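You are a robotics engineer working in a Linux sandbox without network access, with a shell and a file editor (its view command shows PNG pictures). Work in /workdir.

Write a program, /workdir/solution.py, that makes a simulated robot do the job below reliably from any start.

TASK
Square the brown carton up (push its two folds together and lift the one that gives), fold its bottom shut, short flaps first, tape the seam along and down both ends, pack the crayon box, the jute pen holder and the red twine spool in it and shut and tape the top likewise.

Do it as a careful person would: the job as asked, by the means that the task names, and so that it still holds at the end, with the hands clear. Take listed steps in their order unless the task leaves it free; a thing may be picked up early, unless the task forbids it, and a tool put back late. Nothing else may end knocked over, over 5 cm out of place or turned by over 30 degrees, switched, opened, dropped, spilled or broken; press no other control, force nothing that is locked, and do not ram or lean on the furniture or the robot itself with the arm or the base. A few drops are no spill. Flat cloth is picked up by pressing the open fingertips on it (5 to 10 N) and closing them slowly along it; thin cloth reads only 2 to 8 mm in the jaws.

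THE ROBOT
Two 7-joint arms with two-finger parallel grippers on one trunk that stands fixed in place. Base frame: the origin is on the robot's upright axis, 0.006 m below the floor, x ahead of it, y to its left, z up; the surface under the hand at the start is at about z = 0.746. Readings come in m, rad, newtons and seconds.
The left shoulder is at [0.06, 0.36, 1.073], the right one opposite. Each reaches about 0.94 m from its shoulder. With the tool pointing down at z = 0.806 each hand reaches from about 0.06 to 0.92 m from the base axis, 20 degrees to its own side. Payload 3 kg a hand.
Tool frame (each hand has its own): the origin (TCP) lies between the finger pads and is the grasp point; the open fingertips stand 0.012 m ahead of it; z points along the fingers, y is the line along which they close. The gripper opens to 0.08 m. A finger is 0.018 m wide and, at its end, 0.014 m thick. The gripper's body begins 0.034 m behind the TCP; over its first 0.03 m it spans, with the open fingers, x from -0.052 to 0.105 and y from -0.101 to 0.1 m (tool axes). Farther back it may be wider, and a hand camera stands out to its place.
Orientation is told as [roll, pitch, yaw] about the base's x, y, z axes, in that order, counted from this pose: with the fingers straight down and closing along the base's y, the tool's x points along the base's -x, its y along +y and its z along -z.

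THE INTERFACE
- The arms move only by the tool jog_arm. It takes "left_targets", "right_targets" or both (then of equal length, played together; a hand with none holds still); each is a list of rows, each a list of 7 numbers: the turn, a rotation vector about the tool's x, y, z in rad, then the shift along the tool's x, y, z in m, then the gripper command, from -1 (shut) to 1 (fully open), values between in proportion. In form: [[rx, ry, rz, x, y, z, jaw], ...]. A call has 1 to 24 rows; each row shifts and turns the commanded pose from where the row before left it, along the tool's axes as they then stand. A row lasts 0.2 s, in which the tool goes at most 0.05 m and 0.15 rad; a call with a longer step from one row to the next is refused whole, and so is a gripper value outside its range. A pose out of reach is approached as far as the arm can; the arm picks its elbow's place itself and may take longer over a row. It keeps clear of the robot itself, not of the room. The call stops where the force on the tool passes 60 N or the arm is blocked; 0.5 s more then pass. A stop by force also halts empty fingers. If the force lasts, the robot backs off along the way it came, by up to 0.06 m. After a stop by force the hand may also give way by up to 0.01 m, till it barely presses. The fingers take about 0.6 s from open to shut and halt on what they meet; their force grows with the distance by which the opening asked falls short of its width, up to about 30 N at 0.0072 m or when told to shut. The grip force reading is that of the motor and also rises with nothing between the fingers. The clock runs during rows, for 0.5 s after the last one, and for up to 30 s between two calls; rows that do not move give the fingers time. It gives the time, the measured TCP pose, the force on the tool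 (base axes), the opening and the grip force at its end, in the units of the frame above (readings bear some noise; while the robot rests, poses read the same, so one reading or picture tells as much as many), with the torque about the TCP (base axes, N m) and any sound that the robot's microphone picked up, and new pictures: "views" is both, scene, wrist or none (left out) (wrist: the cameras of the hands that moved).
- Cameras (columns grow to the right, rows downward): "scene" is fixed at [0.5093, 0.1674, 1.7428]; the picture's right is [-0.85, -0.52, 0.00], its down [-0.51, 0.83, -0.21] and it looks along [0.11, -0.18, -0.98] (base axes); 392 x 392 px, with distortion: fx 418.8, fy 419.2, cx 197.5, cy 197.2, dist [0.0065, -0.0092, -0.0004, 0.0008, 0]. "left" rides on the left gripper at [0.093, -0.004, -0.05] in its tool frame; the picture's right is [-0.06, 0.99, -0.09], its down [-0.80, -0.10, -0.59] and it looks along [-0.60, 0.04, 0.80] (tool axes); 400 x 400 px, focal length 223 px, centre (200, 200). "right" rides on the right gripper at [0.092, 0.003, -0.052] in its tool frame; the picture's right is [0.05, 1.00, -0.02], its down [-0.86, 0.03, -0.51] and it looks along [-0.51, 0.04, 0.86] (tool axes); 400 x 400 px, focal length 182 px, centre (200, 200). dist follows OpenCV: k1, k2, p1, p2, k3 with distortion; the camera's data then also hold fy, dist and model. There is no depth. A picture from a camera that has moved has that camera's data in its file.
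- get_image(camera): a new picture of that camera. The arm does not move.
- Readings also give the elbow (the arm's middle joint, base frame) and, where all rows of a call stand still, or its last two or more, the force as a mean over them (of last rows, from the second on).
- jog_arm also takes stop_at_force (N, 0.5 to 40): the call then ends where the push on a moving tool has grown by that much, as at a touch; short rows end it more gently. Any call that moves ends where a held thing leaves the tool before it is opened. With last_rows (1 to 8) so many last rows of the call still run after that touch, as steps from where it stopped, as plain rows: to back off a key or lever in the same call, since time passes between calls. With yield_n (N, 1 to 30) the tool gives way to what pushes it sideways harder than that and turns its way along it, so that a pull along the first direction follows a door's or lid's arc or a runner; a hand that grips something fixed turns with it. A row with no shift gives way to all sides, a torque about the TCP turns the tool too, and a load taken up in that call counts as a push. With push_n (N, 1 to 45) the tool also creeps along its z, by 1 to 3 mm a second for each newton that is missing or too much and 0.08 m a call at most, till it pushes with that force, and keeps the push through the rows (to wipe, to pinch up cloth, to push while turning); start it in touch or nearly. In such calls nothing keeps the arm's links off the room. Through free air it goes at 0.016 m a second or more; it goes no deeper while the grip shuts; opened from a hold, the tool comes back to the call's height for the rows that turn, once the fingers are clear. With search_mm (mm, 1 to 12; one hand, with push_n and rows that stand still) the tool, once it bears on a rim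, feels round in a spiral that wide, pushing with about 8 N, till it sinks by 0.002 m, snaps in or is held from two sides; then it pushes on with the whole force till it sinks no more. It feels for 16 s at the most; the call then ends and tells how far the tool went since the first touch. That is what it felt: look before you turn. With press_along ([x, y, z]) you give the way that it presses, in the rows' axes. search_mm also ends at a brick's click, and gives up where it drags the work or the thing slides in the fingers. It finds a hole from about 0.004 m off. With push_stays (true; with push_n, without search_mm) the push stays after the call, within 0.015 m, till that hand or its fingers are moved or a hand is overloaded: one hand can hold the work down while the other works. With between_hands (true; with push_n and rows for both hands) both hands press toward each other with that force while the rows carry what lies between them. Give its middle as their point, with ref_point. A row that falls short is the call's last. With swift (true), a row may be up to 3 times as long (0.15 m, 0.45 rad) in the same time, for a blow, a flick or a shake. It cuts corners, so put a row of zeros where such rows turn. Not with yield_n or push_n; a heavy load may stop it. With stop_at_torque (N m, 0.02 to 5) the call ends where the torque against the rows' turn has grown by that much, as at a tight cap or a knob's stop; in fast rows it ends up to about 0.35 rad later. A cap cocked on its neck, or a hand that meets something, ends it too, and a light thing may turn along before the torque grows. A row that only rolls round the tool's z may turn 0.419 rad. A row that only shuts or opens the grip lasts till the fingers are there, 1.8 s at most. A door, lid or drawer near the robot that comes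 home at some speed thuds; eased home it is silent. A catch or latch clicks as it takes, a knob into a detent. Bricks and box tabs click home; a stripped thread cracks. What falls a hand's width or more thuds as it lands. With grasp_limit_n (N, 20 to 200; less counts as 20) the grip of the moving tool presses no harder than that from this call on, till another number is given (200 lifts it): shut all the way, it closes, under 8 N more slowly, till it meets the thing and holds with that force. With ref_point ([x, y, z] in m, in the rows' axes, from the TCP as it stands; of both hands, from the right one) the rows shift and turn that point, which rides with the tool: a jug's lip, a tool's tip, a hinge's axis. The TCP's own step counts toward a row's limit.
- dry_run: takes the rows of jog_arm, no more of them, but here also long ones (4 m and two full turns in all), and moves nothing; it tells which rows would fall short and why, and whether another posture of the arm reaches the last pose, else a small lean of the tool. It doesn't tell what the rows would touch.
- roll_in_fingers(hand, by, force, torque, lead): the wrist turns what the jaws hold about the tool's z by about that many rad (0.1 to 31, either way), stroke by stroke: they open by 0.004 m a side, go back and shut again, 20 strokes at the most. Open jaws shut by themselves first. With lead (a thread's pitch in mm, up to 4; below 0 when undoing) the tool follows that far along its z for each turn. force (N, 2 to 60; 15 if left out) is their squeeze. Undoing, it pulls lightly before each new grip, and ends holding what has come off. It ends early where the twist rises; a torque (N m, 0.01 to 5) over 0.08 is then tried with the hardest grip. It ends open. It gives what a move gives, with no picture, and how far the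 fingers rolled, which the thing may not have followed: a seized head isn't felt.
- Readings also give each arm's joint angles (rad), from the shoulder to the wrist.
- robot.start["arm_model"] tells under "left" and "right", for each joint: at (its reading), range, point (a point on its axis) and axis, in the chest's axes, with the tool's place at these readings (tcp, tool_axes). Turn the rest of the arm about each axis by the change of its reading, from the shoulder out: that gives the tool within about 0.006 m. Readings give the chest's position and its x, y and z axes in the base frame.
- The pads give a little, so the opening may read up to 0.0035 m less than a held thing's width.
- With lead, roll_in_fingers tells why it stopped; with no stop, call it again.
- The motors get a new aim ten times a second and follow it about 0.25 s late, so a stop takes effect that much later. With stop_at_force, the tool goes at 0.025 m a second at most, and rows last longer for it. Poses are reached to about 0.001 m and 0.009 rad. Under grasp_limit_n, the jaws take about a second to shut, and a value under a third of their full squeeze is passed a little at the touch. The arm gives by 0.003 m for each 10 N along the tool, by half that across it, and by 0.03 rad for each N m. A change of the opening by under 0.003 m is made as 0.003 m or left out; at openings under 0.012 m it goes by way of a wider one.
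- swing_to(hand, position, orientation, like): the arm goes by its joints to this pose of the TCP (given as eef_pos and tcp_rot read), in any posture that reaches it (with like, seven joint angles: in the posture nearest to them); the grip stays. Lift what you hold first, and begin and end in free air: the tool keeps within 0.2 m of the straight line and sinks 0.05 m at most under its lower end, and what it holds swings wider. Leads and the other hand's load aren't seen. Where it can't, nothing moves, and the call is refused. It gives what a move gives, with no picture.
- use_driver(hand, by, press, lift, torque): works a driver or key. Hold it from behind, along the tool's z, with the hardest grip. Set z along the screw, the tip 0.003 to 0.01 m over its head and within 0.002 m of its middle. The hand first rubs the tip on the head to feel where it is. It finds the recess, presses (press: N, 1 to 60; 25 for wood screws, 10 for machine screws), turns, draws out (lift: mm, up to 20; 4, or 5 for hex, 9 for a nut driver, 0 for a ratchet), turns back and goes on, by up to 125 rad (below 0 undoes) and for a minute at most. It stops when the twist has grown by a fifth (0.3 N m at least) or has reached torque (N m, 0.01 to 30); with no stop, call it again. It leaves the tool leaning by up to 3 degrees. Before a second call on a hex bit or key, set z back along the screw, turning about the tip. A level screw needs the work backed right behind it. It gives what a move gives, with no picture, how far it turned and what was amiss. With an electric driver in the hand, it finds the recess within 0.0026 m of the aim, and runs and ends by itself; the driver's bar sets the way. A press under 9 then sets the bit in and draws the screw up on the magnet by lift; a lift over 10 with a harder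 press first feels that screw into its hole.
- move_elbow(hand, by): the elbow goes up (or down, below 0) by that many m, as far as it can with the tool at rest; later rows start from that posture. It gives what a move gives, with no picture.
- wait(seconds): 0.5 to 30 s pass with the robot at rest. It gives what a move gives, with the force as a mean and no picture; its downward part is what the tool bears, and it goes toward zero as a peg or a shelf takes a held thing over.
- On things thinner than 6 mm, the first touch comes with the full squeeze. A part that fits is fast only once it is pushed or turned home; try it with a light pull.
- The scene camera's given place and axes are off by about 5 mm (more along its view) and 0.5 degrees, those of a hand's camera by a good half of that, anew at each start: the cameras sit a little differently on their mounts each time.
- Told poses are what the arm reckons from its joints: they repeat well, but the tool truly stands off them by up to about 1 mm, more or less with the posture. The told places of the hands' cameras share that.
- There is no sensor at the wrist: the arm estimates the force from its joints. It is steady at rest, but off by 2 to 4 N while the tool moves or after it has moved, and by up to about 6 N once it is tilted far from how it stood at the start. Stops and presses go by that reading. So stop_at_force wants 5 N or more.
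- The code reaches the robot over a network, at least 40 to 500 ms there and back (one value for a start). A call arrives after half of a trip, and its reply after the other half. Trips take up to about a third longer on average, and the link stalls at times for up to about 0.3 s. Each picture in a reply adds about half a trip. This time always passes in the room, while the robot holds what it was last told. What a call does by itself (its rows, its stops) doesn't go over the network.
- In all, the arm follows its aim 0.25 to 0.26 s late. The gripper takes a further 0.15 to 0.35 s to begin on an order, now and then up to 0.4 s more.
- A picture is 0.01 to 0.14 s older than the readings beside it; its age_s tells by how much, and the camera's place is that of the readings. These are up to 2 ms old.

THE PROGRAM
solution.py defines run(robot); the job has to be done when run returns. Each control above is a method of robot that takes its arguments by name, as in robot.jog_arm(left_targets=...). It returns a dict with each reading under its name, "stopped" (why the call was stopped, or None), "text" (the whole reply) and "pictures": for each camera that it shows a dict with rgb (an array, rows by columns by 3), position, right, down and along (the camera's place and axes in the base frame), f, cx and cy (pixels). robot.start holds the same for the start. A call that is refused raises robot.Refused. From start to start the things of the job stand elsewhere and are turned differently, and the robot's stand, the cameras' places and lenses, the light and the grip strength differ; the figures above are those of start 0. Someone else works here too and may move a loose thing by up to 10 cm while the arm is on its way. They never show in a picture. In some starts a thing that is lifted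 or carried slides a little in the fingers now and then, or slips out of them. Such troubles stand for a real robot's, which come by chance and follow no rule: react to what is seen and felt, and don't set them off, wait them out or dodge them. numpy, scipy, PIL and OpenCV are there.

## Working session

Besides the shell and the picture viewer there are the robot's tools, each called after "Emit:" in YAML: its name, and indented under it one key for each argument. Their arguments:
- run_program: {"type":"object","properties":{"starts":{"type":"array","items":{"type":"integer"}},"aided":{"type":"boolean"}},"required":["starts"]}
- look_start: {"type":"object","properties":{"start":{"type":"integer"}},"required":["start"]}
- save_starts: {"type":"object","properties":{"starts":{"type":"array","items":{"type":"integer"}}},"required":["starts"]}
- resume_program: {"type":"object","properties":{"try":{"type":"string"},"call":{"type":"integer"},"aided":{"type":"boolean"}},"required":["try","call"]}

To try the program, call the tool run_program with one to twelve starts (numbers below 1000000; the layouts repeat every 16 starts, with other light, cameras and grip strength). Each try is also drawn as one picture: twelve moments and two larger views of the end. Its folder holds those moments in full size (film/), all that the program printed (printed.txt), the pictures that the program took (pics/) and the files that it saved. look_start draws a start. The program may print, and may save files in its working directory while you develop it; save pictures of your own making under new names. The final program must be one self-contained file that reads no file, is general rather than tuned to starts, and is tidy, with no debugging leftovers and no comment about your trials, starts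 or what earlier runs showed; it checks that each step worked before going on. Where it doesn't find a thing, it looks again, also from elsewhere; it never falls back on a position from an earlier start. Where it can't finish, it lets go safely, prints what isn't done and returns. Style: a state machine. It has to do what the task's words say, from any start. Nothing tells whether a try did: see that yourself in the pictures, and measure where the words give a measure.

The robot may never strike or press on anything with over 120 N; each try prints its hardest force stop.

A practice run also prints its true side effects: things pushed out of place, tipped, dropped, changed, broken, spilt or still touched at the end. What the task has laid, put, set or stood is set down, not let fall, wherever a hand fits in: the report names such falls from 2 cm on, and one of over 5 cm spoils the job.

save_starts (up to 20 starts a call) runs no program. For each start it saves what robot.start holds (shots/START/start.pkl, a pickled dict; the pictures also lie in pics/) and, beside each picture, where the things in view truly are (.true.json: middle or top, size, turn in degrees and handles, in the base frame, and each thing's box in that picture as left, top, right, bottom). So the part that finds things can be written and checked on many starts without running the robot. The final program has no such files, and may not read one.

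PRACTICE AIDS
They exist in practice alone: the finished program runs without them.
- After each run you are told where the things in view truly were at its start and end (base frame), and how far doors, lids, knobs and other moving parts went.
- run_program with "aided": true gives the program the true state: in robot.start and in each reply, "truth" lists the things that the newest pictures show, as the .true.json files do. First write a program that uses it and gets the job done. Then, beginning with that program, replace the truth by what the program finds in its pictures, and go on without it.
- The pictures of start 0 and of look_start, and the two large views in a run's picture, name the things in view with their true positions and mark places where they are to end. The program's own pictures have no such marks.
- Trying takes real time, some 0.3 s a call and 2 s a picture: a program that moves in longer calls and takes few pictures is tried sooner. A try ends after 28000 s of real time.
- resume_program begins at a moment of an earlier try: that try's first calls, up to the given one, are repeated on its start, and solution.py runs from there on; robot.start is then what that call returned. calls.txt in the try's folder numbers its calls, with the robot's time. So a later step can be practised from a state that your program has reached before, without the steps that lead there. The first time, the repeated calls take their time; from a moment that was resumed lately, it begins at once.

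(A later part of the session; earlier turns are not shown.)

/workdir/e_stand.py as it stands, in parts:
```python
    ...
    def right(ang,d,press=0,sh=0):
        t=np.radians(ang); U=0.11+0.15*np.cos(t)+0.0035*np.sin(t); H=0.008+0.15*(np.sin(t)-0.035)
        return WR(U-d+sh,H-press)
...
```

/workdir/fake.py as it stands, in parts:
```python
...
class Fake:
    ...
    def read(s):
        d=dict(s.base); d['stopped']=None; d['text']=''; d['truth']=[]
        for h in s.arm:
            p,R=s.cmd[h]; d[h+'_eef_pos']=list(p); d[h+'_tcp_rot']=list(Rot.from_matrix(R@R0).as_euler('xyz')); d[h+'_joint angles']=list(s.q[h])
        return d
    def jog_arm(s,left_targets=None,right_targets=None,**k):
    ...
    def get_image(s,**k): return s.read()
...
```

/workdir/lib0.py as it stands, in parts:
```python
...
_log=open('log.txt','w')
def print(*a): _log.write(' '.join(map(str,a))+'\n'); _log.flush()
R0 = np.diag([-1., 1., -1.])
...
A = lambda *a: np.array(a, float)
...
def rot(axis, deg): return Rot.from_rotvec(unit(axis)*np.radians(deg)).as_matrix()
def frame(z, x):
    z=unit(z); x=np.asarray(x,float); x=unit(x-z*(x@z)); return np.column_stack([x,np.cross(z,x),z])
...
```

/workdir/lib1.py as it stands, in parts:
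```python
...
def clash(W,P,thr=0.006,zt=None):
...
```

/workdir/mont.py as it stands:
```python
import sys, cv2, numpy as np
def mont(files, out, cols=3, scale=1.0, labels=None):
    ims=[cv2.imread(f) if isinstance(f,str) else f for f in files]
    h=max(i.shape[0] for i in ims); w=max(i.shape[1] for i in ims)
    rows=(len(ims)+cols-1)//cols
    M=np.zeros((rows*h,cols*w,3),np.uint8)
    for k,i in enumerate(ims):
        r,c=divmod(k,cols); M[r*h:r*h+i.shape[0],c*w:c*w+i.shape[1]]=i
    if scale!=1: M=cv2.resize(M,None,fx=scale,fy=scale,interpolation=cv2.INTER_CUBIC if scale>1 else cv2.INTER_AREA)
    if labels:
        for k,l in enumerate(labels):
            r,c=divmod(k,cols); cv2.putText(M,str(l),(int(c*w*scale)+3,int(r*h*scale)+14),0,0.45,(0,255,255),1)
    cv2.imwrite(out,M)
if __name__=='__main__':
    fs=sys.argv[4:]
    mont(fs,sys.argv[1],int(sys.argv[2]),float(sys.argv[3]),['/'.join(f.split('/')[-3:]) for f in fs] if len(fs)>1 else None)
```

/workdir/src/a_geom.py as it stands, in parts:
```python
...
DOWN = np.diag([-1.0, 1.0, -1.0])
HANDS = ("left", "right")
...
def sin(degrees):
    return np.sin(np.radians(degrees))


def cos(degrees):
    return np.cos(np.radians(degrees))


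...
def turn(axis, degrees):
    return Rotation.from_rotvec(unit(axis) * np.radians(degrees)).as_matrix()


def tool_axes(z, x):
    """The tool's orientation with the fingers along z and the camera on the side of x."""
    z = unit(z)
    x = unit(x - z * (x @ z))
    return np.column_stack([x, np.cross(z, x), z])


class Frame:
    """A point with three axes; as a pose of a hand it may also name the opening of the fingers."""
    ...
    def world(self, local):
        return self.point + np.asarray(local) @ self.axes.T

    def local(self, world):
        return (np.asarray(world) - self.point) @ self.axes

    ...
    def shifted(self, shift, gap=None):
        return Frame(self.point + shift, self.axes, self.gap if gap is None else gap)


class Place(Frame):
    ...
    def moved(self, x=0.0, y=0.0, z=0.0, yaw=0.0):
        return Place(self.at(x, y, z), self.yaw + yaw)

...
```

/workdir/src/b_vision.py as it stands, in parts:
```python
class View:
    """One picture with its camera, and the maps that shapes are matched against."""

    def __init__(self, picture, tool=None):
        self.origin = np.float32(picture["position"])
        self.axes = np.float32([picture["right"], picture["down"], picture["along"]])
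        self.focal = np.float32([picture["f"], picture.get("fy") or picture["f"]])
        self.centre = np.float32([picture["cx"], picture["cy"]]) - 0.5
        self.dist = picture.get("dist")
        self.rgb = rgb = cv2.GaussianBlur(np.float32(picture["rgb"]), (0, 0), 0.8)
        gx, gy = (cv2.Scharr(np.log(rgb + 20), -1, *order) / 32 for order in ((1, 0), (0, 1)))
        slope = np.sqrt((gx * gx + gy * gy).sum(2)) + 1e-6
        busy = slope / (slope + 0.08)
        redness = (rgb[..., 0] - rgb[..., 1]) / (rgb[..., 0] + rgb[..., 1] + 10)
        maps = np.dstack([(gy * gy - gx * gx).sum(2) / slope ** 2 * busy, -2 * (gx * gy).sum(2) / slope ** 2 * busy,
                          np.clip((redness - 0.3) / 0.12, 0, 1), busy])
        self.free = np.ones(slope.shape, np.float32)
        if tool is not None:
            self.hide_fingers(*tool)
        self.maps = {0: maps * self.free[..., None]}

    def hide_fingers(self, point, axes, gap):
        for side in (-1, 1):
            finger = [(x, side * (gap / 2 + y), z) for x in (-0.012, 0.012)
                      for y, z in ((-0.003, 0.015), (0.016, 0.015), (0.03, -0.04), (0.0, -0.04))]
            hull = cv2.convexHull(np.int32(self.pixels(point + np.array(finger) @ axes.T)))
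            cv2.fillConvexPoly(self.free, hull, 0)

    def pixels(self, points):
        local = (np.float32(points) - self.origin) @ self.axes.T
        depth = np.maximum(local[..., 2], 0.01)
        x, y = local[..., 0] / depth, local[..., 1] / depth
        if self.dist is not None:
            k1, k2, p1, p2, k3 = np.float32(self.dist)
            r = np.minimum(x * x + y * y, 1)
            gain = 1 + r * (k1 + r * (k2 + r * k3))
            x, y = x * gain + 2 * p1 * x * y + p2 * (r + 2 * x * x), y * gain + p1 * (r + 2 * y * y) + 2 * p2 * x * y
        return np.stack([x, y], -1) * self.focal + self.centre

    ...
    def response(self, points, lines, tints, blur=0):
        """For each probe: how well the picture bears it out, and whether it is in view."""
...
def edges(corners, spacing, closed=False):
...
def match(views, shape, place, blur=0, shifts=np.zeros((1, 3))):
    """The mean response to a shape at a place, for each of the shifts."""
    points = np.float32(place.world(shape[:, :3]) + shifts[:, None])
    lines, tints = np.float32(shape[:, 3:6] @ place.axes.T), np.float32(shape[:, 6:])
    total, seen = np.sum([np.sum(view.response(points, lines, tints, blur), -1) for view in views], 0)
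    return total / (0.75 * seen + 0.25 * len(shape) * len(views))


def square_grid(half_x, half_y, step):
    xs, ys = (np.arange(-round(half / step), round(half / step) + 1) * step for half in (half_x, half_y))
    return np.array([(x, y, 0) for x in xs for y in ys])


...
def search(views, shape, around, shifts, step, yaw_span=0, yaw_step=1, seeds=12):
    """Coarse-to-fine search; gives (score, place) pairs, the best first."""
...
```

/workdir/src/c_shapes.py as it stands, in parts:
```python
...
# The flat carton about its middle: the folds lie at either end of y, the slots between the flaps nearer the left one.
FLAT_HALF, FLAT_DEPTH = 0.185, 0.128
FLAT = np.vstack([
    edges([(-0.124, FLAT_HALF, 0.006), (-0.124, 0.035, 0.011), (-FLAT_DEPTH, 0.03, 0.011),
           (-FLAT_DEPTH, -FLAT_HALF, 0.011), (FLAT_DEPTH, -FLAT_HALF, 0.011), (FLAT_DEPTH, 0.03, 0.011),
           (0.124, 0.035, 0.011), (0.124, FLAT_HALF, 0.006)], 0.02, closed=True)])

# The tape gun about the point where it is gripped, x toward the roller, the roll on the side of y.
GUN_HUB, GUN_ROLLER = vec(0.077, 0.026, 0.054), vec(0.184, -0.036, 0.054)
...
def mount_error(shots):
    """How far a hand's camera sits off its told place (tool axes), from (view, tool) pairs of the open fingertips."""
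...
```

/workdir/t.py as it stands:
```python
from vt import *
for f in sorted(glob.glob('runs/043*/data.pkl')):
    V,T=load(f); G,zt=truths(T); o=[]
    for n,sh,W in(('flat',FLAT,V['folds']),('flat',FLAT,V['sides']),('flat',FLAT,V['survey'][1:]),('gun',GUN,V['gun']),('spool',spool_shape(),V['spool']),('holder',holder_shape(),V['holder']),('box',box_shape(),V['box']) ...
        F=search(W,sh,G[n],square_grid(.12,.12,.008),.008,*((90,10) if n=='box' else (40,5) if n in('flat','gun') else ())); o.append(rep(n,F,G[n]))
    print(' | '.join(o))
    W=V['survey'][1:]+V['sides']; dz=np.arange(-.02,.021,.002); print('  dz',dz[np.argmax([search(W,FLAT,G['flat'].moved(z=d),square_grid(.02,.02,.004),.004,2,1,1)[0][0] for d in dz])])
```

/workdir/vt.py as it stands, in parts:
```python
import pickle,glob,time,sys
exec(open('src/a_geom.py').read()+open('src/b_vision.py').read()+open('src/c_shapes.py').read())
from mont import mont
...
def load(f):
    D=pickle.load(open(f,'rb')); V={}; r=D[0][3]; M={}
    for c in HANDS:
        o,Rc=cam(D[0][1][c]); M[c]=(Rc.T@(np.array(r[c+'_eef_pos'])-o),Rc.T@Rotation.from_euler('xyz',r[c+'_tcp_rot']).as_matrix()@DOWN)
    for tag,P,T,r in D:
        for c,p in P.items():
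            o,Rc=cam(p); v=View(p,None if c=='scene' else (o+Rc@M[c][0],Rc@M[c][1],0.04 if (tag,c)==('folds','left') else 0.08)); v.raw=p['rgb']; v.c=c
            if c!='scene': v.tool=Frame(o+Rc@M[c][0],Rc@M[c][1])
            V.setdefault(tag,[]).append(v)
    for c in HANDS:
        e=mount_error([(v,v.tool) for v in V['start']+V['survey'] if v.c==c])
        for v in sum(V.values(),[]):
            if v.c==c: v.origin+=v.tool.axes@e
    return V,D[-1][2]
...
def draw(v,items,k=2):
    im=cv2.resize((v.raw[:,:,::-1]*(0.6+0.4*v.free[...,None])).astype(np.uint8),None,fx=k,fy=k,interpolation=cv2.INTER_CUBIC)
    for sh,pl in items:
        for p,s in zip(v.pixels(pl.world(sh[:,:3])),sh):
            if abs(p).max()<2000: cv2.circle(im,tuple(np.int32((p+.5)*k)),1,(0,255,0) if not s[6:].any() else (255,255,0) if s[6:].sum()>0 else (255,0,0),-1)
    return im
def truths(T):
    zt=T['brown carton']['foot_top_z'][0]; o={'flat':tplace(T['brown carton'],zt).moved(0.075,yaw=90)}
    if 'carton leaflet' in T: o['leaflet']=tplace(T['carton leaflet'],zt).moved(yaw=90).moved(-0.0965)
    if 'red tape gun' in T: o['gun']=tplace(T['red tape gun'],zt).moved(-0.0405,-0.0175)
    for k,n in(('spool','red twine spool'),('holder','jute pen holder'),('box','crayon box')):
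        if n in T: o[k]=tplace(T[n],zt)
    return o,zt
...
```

```bash
cd /workdir && cat > t2.py <<'E'
from vt import *
import vt
me=vt.mount_error
def f(sh):
    print([me([s])*1000 for s in sh],me(sh)*1000,[s[1].local(s[0].origin) for s in sh]); return me(sh)
vt.mount_error=f
for f_ in sorted(glob.glob('runs/043*/data.pkl')): V,T=load(f_)
E
python3 t2.py
```

```text
[array([-16.245,   9.15 ,   5.213]), array([-12.446,   9.707,   2.165])] [-12.641   9.707   1.816] [array([ 0.088, -0.001, -0.049]), array([ 0.088, -0.001, -0.049])]
[array([-17.171,  -4.19 ,   6.96 ]), array([  3.119,  -3.013, -12.096])] [-0.454 -5.314 -8.807] [array([ 0.089,  0.002, -0.053]), array([ 0.089,  0.002, -0.053])]
[array([-12.   ,   8.498,   7.437]), array([-8.485,  8.447, -0.851])] [-9.165  8.874 -0.457] [array([ 0.091, -0.004, -0.053]), array([ 0.091, -0.004, -0.053])]
[array([  8.88 ,   6.821, -15.453]), array([-9.986, -9.443, 14.902])] [ -0.998  -9.896 -10.305] [array([ 0.093,  0.003, -0.048]), array([ 0.092,  0.003, -0.048])]
[array([-9.198,  9.047, 16.091]), array([-15.308,   8.641,  -0.232])] [-10.192   8.25   15.968] [array([ 0.083, -0.   , -0.048]), array([ 0.083, -0.   , -0.048])]
[array([12.735,  9.184, -9.994]), array([19.563,  9.381, -2.833])] [10.498  8.587 -8.263] [array([ 0.083, -0.   , -0.047]), array([ 0.083, -0.   , -0.047])]
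[array([5.673, 9.93 , 2.5  ]), array([15.665, -9.533, -0.723])] [ 12.033  -4.559 -17.098] [array([ 0.084,  0.003, -0.049]), array([ 0.084,  0.003, -0.049])]
[array([ 10.935,  -8.639, -12.448]), array([-6.314, -8.815, -1.465])] [ 11.365   6.284 -16.145] [array([ 0.091, -0.004, -0.052]), array([ 0.091, -0.004, -0.052])]
```

```bash
cd /workdir && sed -i "s/v.raw=p\['rgb'\]; v.c=c/v.raw=p['rgb']; v.c=c; v.pic=p/; s/mount_error(\[(v,v.tool)/mount_error([(View(v.pic),v.tool)/" vt.py && python3 t.py
```

```text
flat 0.38/0.00 [4 3] 0.6 | flat 0.46/0.00 [1 1] 0.6 | flat 0.53/0.00 [2 0] 0.6 | gun 0.67/0.00 [0 1] 0.3 | spool 0.57/0.00 [ 0 -2] 0.0 | holder 0.51/0.31 [2 1] 0.0 | box 0.41/0.00 [-3  1] -0.6
  dz 0.003999999999999979
flat 0.44/0.32 [1 5] 0.3 | flat 0.57/0.00 [-1  4] 0.0 | flat 0.59/0.00 [0 4] 0.0 | gun 0.70/0.00 [-1  2] 0.3 | spool 0.59/0.00 [-1 -1] 0.0 | holder 0.53/0.33 [2 0] 0.0 | box 0.36/0.00 [3 0] -1.2
  dz 0.001999999999999981
flat 0.50/0.00 [-1  3] 0.3 | flat 0.56/0.00 [-2 -5] 0.3 | flat 0.59/0.00 [-3 -3] 0.6 | gun 0.69/0.00 [-2  0] -0.3 | spool 0.59/0.31 [-1  0] 0.0 | holder 0.49/0.31 [-3 -1] 0.0 | box 0.37/0.00 [-3  0] 1.2
  dz -0.0020000000000000157
flat 0.37/0.00 [ 0 -1] 0.0 | flat 0.41/0.00 [1 4] 0.3 | flat 0.49/0.00 [2 2] 0.0 | gun 0.65/0.00 [-2  1] 0.6 | spool 0.55/0.31 [-1 -1] 0.0 | holder 0.42/0.29 [-4 -1] 0.0 | box 0.44/0.00 [-1  1] 0.6
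  dz 0.003999999999999979
```

```bash
cd /workdir && cat > t.py <<'E'
from vt import *
DS=[]
for f in sorted(glob.glob('runs/043*/data.pkl')):
    V,T=load(f); G,zt=truths(T); DS.append((V,G))
def best(mk,a,zs=np.arange(0,.016,.002)):
    S=np.array([[np.mean([match(V['folds']+V['sides']+V['survey'][1:],edges(mk(x,z),.01),G['flat'])[0] for V,G in DS]) for z in zs] for x in a]); i,j=np.unravel_index(S.argmax(),S.shape); print(round(a[i],4),round(zs[j],4),S.max())
r=np.arange(-.008,.0081,.001)
best(lambda y,z:[(-.12,y,z),(.12,y,z)],.185+r); best(lambda y,z:[(-.12,y,z),(.12,y,z)],-.185+r)
for s in(-1,1):
    best(lambda x,z:[(x,.04,z),(x,.18,z)],s*.128+r); best(lambda x,z:[(x,.03,z),(x,-.18,z)],s*.128+r)
    best(lambda y,z:[(s*.06,y,z),(s*.12,y,z)],.044+r); best(lambda y,z:[(s*.06,y,z),(s*.12,y,z)],.028+r)
V,G=DS[0]; mont([draw(v,[(FLAT,G['flat'])]) for v in V['folds']],'v/a.png',2,0.8)
E
python3 t.py
```

```text
0.186 0.004 0.4889325
-0.184 0.01 0.3868088
-0.13 0.002 0.6427203
-0.13 0.008 0.44219184
0.036 0.01 0.7438242
0.035 0.01 0.7478235
0.129 0.004 0.6442276
0.131 0.01 0.6362175
0.036 0.008 0.7273456
0.036 0.008 0.7273456
```

View /workdir/v/a.png

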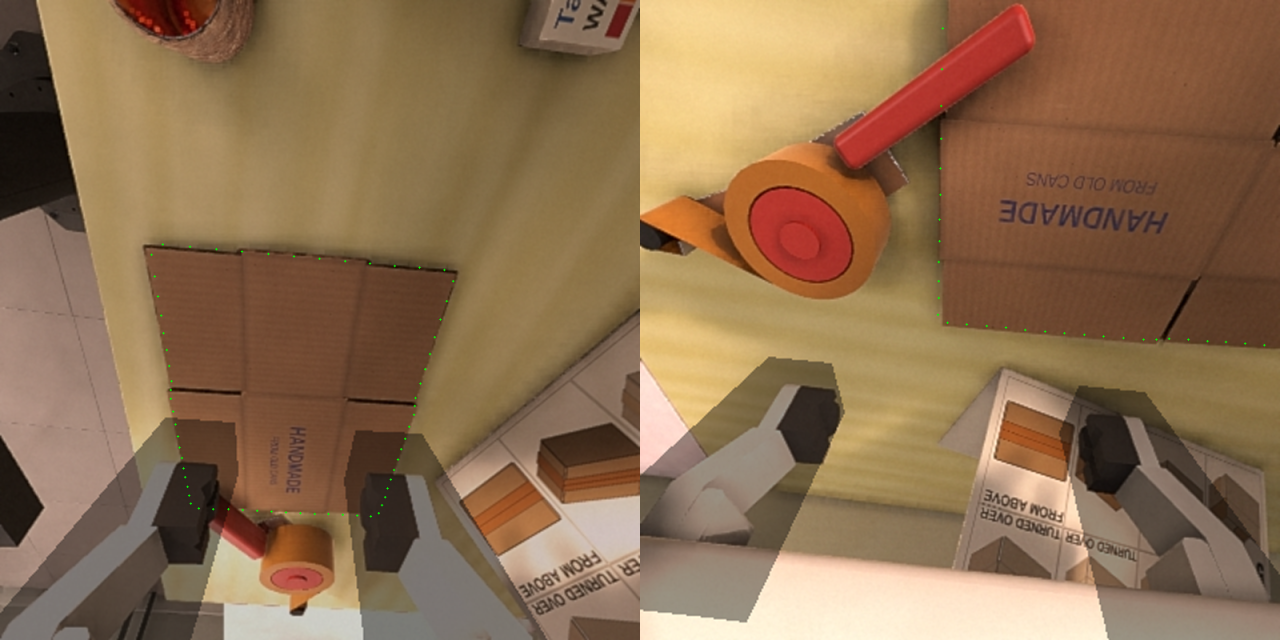

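```bash
cd /workdir
python3 - <<'E'
s=open('src/c_shapes.py').read()
a=s.index('FLAT_HALF, FLAT_DEPTH'); b=s.index('# The tape gun')
s=s[:a]+'''FLAT_HALF, FLAT_DEPTH = 0.185, 0.13
FLAT = np.vstack([
    edges([(-0.128, 0.186, 0.004), (-FLAT_DEPTH, 0.036, 0.009), (-FLAT_DEPTH, -0.184, 0.01),
           (FLAT_DEPTH, -0.184, 0.01), (FLAT_DEPTH, 0.036, 0.009), (0.128, 0.186, 0.004)], 0.02, closed=True),
    *(edges([(side * 0.06, 0.036, 0.009), (side * 0.12, 0.036, 0.009)], 0.012) for side in (-1, 1))])

'''+s[b:]
open('src/c_shapes.py','w').write(s)
s=open('src/b_vision.py').read()
a=s.index('        if tool is not None:'); b=s.index('    def pixels')
s=s[:a]+'''        if tool is not None:
            self.origin += tool.axes @ mount_error
            self.hide_hand(tool)
        self.maps = {0: maps * self.free[..., None]}

    def hide_hand(self, tool):
        parts = [[(x, side * (tool.gap / 2 + y), z) for x in (-0.011, 0.011)
                  for y, z in ((-0.002, 0.013), (0.016, 0.013), (0.028, -0.04), (0.002, -0.04))] for side in (-1, 1)]
        parts.append([(0.022, y, z) for y in (-0.1, 0.1) for z in (-0.033, -0.08)])
        for corners in parts:
            cv2.fillConvexPoly(self.free, cv2.convexHull(np.int32(self.pixels(tool.world(corners)))), 0)

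'''+s[b:]
s=s.replace("def __init__(self, picture, tool=None):","def __init__(self, picture, tool=None, mount_error=(0, 0, 0)):")
s+='''def polish(views, build, place, sizes, slack):
    """Refines a place together with the sizes that `build` takes, each within about its slack."""
    steps = np.r_[0.002, 0.002, 2, slack]

    def cost(change):
        x, y, yaw, *grown = change * steps
        return 0.01 * change[3:] @ change[3:] - match(views, build(*np.add(sizes, grown)), place.moved(x, y, yaw=yaw))[0]

    fits = [minimize(cost, np.zeros(len(steps)), method="Nelder-Mead", options=dict(
        initial_simplex=np.eye(len(steps) + 1, len(steps), -1) * reach, xatol=0.05, fatol=0.001)) for reach in (1, -1)]
    x, y, yaw, *grown = min(fits, key=lambda fit: fit.fun).x * steps
    return place.moved(x, y, yaw=yaw), np.add(sizes, grown)


'''
s=s.replace('''    points = np.float32(place.world(shape[:, :3]) + shifts[:, None])
    lines, tints = np.float32(shape[:, 3:6] @ place.axes.T), np.float32(shape[:, 6:])
    total, seen = np.sum([np.sum(view.response(points, lines, tints, blur), -1) for view in views], 0)
    return total / (0.75 * seen + 0.25 * len(shape) * len(views))
''','''    total = weight = 0
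    for view, probes in zip(views, shape if isinstance(shape, list) else [shape] * len(views)):
        if len(probes):
            points = np.float32(place.world(probes[:, :3]) + shifts[:, None])
            borne, seen = view.response(points, np.float32(probes[:, 3:6] @ place.axes.T), probes[:, 6:], blur)
            total, weight = total + borne.sum(-1), weight + 0.75 * seen.sum(-1) + 0.25 * len(probes)
    return np.zeros(len(shifts)) + total / (weight + 1)
''').replace('"""The mean response to a shape at a place, for each of the shifts."""','"""The mean response to a shape (or a list of them, one a view) at a place, for each of the shifts."""')
open('src/b_vision.py','w').write(s)
E
cat > src/d_carton.py <<'E'
HALF_LENGTH, HALF_WIDTH, FLAP, BOARD = 0.112, 0.077, 0.076, 0.0035
SHORT_HINGE, LONG_HINGE = 0.049, 0.053
WALLS = [(X, HALF_LENGTH, HALF_WIDTH, SHORT_HINGE), (-X, HALF_LENGTH, HALF_WIDTH, SHORT_HINGE),
         (Y, HALF_WIDTH, HALF_LENGTH, LONG_HINGE), (-Y, HALF_WIDTH, HALF_LENGTH, LONG_HINGE)]
SHORT, LONG = slice(0, 2), slice(2, 4)

# How the carton may stand: the way of its seam, and the way that the end which is being worked on faces.
STANCES = {"lying": (Y, -X), "across": (Y, Z), "along": (X, Z), "on end": (-Z, X)}


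@dataclass
class Carton:
    """The opened carton. Flap angles are in degrees, 0 straight and 90 shut, in the order of WALLS."""

    place: Place
    stance: str
    flaps: tuple = (0, 0, 0, 0)
    upright: bool = False
    skew: float = 0.0

    @property
    def middle(self):
        if self.stance in ("lying", "on end"):
            return BOARD / 2 + (HALF_WIDTH if self.stance == "lying" else HALF_LENGTH)
        return LONG_HINGE + (BOARD / 2 if self.upright else FLAP)

    @property
    def top(self):
        return self.middle + LONG_HINGE + BOARD / 2

    def panels(self):
        """The corners of the four flaps and then of the four walls, in the frame of the place."""
        flaps, walls = [], []
        for (normal, reach, half, hinge), angle in zip(WALLS, self.flaps):
            side, crease = np.cross(Z, normal), normal * (reach + 0.001) + Z * hinge
            tip = crease + FLAP * (Z * cos(angle) - normal * sin(angle))
            foot = crease - Z * (hinge + LONG_HINGE + (0 if self.upright else FLAP))
            for group, end, span in ((flaps, tip, side * (half - 0.002)), (walls, foot, side * (half + 0.001))):
                group.append([crease - span, end - span, end + span, crease + span])
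        seam, end = STANCES[self.stance]
        corners = np.array(flaps + walls) @ tool_axes(end, seam).T + Z * self.middle
        return corners @ np.array([X, Y, Z * cos(self.skew) - Y * sin(self.skew)])

    def shape(self, views, only=range(8), spacing=0.015):
        """For each view, the edges that it can see."""
        panels = self.panels()
        probes = np.vstack([edges(panels[i], spacing, closed=i >= 4 and abs(self.flaps[i - 4]) > 25) for i in only])
        base, u, v = panels[:, 0], panels[:, 1] - panels[:, 0], panels[:, 3] - panels[:, 0]
        inverse = np.linalg.inv(np.stack([u, v, np.cross(u, v)], 1))
        start = (probes[None, :, :3] - base[:, None]) @ inverse
        shapes = []
        for view in views:
            rays = self.place.local(view.origin) - probes[:, :3]
            rays = (rays / np.linalg.norm(rays, axis=1, keepdims=True)) @ inverse
            length = -start[..., 2:] / (rays[..., 2:] + 1e-9)
            inside = (np.abs((start + rays * length)[..., :2] - 0.5) < 0.52).all(-1)
            shapes.append(probes[~(inside & (length[..., 0] > 0.008)).any(0)])
        return shapes

    def with_flap(self, index, angle):
        return replace(self, flaps=tuple(angle if i == index else old for i, old in enumerate(self.flaps)))

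    def fitted(self, views):
        """The carton in this stance as the views show it, and how well they do."""
        near = square_grid(0.12, 0.12, 0.012)
        carton = replace(self, place=search(views, self.shape(views), self.place, near, 0.012, 42, 6)[0][1])
        for _ in range(2):
            if carton.stance == "lying":
                carton = max((replace(carton, skew=skew) for skew in range(-20, 76, 2)),
                             key=lambda c: match(views, c.shape(views), c.place, 1)[0])
            elif carton.stance != "on end":
                for i in (2, 3, 0, 1):
                    carton = max((carton.with_flap(i, angle) for angle in range(-99, 112, 3)),
                                 key=lambda c: match(views, c.shape(views, [i], 0.008), c.place, 1)[0])
            score, place = search(views, carton.shape(views), carton.place, square_grid(0.02, 0.02, 0.004),
                                  0.004, 6, 2, seeds=3)[0]
            carton = replace(carton, place=place)
        return score, carton


E
sed -i '1i from dataclasses import dataclass, replace\n' src/a_geom.py
cat > src/e_hands.py <<'E'
class Setback(Exception):
    """A step did not go as it should."""


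class Hands:
    """Moves the two hands through poses in the base frame and takes their pictures."""

    POSTURE = [0, 0, 0, 2.2, 0, 1.2, -0.5]

    def __init__(self, robot):
        self.robot, self.state = robot, robot.start
        self.aim = {hand: self.pose(hand) for hand in HANDS}
        self.mount_error = dict.fromkeys(HANDS, np.zeros(3))
        self.heard = ""

    def pose(self, hand):
        axes = Rotation.from_euler("xyz", self.state[hand + "_tcp_rot"]).as_matrix() @ DOWN
        return Frame(self.state[hand + "_eef_pos"], axes, self.state[hand + "_finger_gap"])

    def force(self, hand):
        return np.array(self.state[hand + "_wrist_force"])

    @staticmethod
    def row(start, end):
        spin = Rotation.from_matrix(start.axes.T @ end.axes).as_rotvec()
        jaw = 1 if end.gap is None else np.clip(2 * end.gap / OPEN - 1, -1, 1)
        return [*map(float, spin), *map(float, start.local(end.point)), float(jaw)]

    def steps(self, ways, step, spin):
        """Divides the hands' ways into equally many short steps."""
        poses = {hand: [self.aim[hand]] for hand in ways}
        for i in range(max(map(len, ways.values()))):
            legs = {hand: (poses[hand][-1], way[min(i, len(way) - 1)]) for hand, way in ways.items()}
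            rows = {hand: np.array(self.row(*leg)) for hand, leg in legs.items()}
            count = 1 + int(max(max(np.linalg.norm(r[:3]) / spin, np.linalg.norm(r[3:6]) / step) for r in rows.values()))
            for hand, (start, end) in legs.items():
                poses[hand] += [Frame(start.world(rows[hand][3:6] * k),
                                      start.axes @ Rotation.from_rotvec(rows[hand][:3] * k).as_matrix(),
                                      start.gap if end.gap is None else end.gap)
                                for k in np.arange(1, count + 1) / count]
        return poses

    def move(self, ways, step=0.04, spin=0.14, **options):
        """Runs the hands along their ways. With stop_at_force it tells whether they touched; other stops are setbacks."""
        poses = self.steps(ways, step, spin)
        for first in range(0, max(map(len, poses.values())) - 1, 24):
            part = {hand: poses[hand][first:first + 25] for hand in ways}
            rows = {hand + "_targets": [self.row(a, b) for a, b in zip(way, way[1:])] for hand, way in part.items()}
            self.state = self.robot.jog_arm(**rows, **options)
            self.heard += " ".join(line for line in self.state["text"].splitlines() if line.startswith("heard"))
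            self.aim.update({hand: way[-1] for hand, way in part.items()})
            stopped = self.state["stopped"]
            astray = [hand for hand in ways if stopped or self.fell_short(hand)]
            for hand in astray:
                self.aim[hand] = self.pose(hand).shifted(0, self.aim[hand].gap)
            if stopped and "stop_at_force" in options:
                return True
            if astray:
                raise Setback(stopped or f"the {astray[0]} hand fell short")
        return False

    def fell_short(self, hand):
        miss = np.array(self.row(self.pose(hand), self.aim[hand]))
        give = 0.007 + 0.0007 * np.linalg.norm(self.force(hand))
        return np.linalg.norm(miss[3:6]) > give or np.linalg.norm(miss[:3]) > 0.1

    def one(self, hand, *way, **options):
        return self.move({hand: way}, **options)

    def both(self, way_of, **options):
        """Moves both hands along way_of(side), side being 1 for the left hand and -1 for the right."""
        return self.move({hand: way_of(side) for hand, side in HANDS.items()}, **options)

    def grip(self, hand, gap, **options):
        """Opens or shuts the fingers and gives the opening that they reach."""
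        self.one(hand, *[self.aim[hand].shifted(0, gap)] * 3, **options)
        return self.pose(hand).gap

    def reaches(self, hand, *way):
        rows = [self.row(a, b) for a, b in zip((self.aim[hand], *way), way)]
        return "fall short" not in self.robot.dry_run(**{hand + "_targets": rows})["text"]

    def relax(self, hand, pose):
        """Brings a hand that is in free air to a pose with the arm in its natural posture."""
        angles = Rotation.from_matrix(pose.axes @ DOWN).as_euler("xyz")
        try:
            self.state = self.robot.swing_to(hand=hand, position=pose.point.tolist(), orientation=angles.tolist(),
                                             like=self.POSTURE)
        except self.robot.Refused:
            return
        self.aim[hand] = pose.shifted(0, self.aim[hand].gap)
        if self.fell_short(hand):
            self.aim[hand] = self.pose(hand).shifted(0, self.aim[hand].gap)

    def picture(self, camera):
        return self.robot.get_image(camera=camera)["pictures"][camera]

    def view(self, hand):
        return View(self.picture(hand), self.pose(hand), self.mount_error[hand])


def leaning(outward, lean, camera):
    """Fingers down, the wrist leaning toward `outward` by so many degrees."""
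    return turn(np.cross(Z, outward), lean) @ tool_axes(-Z, camera)


def touching(axes, gap, point, normal, fingers=(-1, 1)):
    """The pose in which the given fingertips stand over a point and just touch the plane through it."""
    tips = np.array([(x, side * y, TIP) for side in fingers for x in (-0.009, 0.009)
                     for y in (gap / 2, gap / 2 + 0.014)]) @ axes.T
    middle = tips.mean(0)
    return Frame(point - middle + normal * ((middle - tips) @ normal).max(), axes, gap)


E
sed -i 's/^HANDS = .*/HANDS = {"left": 1, "right": -1}\nOPEN, TIP = 0.08, 0.012/' src/a_geom.py
```

```text
(no output)
```

```bash
cd /workdir && cat > t.py <<'E'
exec(open('lib0.py').read().replace("def print","def _print")); exec(open('lib1.py').read())
P=panels(A(0,0,0.055),X,Y,Z,(0,0,-74,-74),(90,90,90,90))
P={k:v for k,v in P.items() if k[-1]=='v' or k[0]=='f'}
def ori(be): return rot(X,be)@frame(-Z,Y)
for be,v,h in((29,.036,.036),(32,.036,.034),(34,.036,.032),(36,.036,.032),(34,.04,.032),(36,.04,.03),(38,.04,.028),(38,.044,.027),(15,.034,.058),(20,.034,.058),(20,.04,.058),(0,-.034,.083),(0,-.028,.083),(0,.034,.083),(10,.034,.083),(10,-.03,.083)):
    print(be,v,h,clash((A(0,v,h),ori(be),0.06),P,0.012))
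E
python3 t.py; grep -h "heard" runs/035*/log.txt | head -3 | cut -c1-250
```

```text
29 0.036 0.036 cam/F+v:5
32 0.036 0.034 cam/F+v:7 wrist/W-v:10 wrist/F-v:10 f-/f-u:11 f+/f+u:11
34 0.036 0.032 cam/F+v:8 wrist/W-v:5 wrist/F-v:5 f-/f-u:9 f+/f+u:9
36 0.036 0.032 cam/F+v:11 wrist/W-v:1 wrist/F-v:1 f-/f-u:9 f+/f+u:9
34 0.04 0.032 cam/F+v:7 wrist/W-v:8 wrist/F-v:8 f-/f-u:9 f+/f+u:9
36 0.04 0.03 cam/F+v:8 wrist/W-v:2 wrist/F-v:2 f-/f-u:7 f-/f+v:11 f+/f+u:7 f+/f+v:11
38 0.04 0.028 cam/F+v:8 wrist/W-v:-1 wrist/F-v:-2 f-/f-u:5 f-/f+v:9 f+/f+u:5 f+/f+v:9
38 0.044 0.027 cam/W+v:11 cam/F+v:6 wrist/W-v:0 wrist/F-v:1 f-/f-u:4 f-/f+v:8 f+/f+u:4 f+/f+v:8
15 0.034 0.058 cam/F+v:5
20 0.034 0.058 
20 0.04 0.058 cam/F+v:12
0 -0.034 0.083 block/F-v:12
0 -0.028 0.083 
0 0.034 0.083 cam/F+v:4
10 0.034 0.083 
10 -0.03 0.083 block/W-v:10 block/F-v:1
[(-0.121, -0.008, 60)] t=178  | r 340,26,1049 e=-1,-1,2 r=1 F=-6,0,-7 g=22 ['heard: rip']
[(-0.115, -0.055, 60)] t=184  | r 344,27,1001 e=-3,0,2 r=1 F=-6,0,-6 g=22 ['heard: rip']
[(-0.115, -0.055, 40)] t=188  | r 395,26,1042 e=-2,-1,2 r=1 F=-7,0,-8 g=22 ['heard: snap']
```

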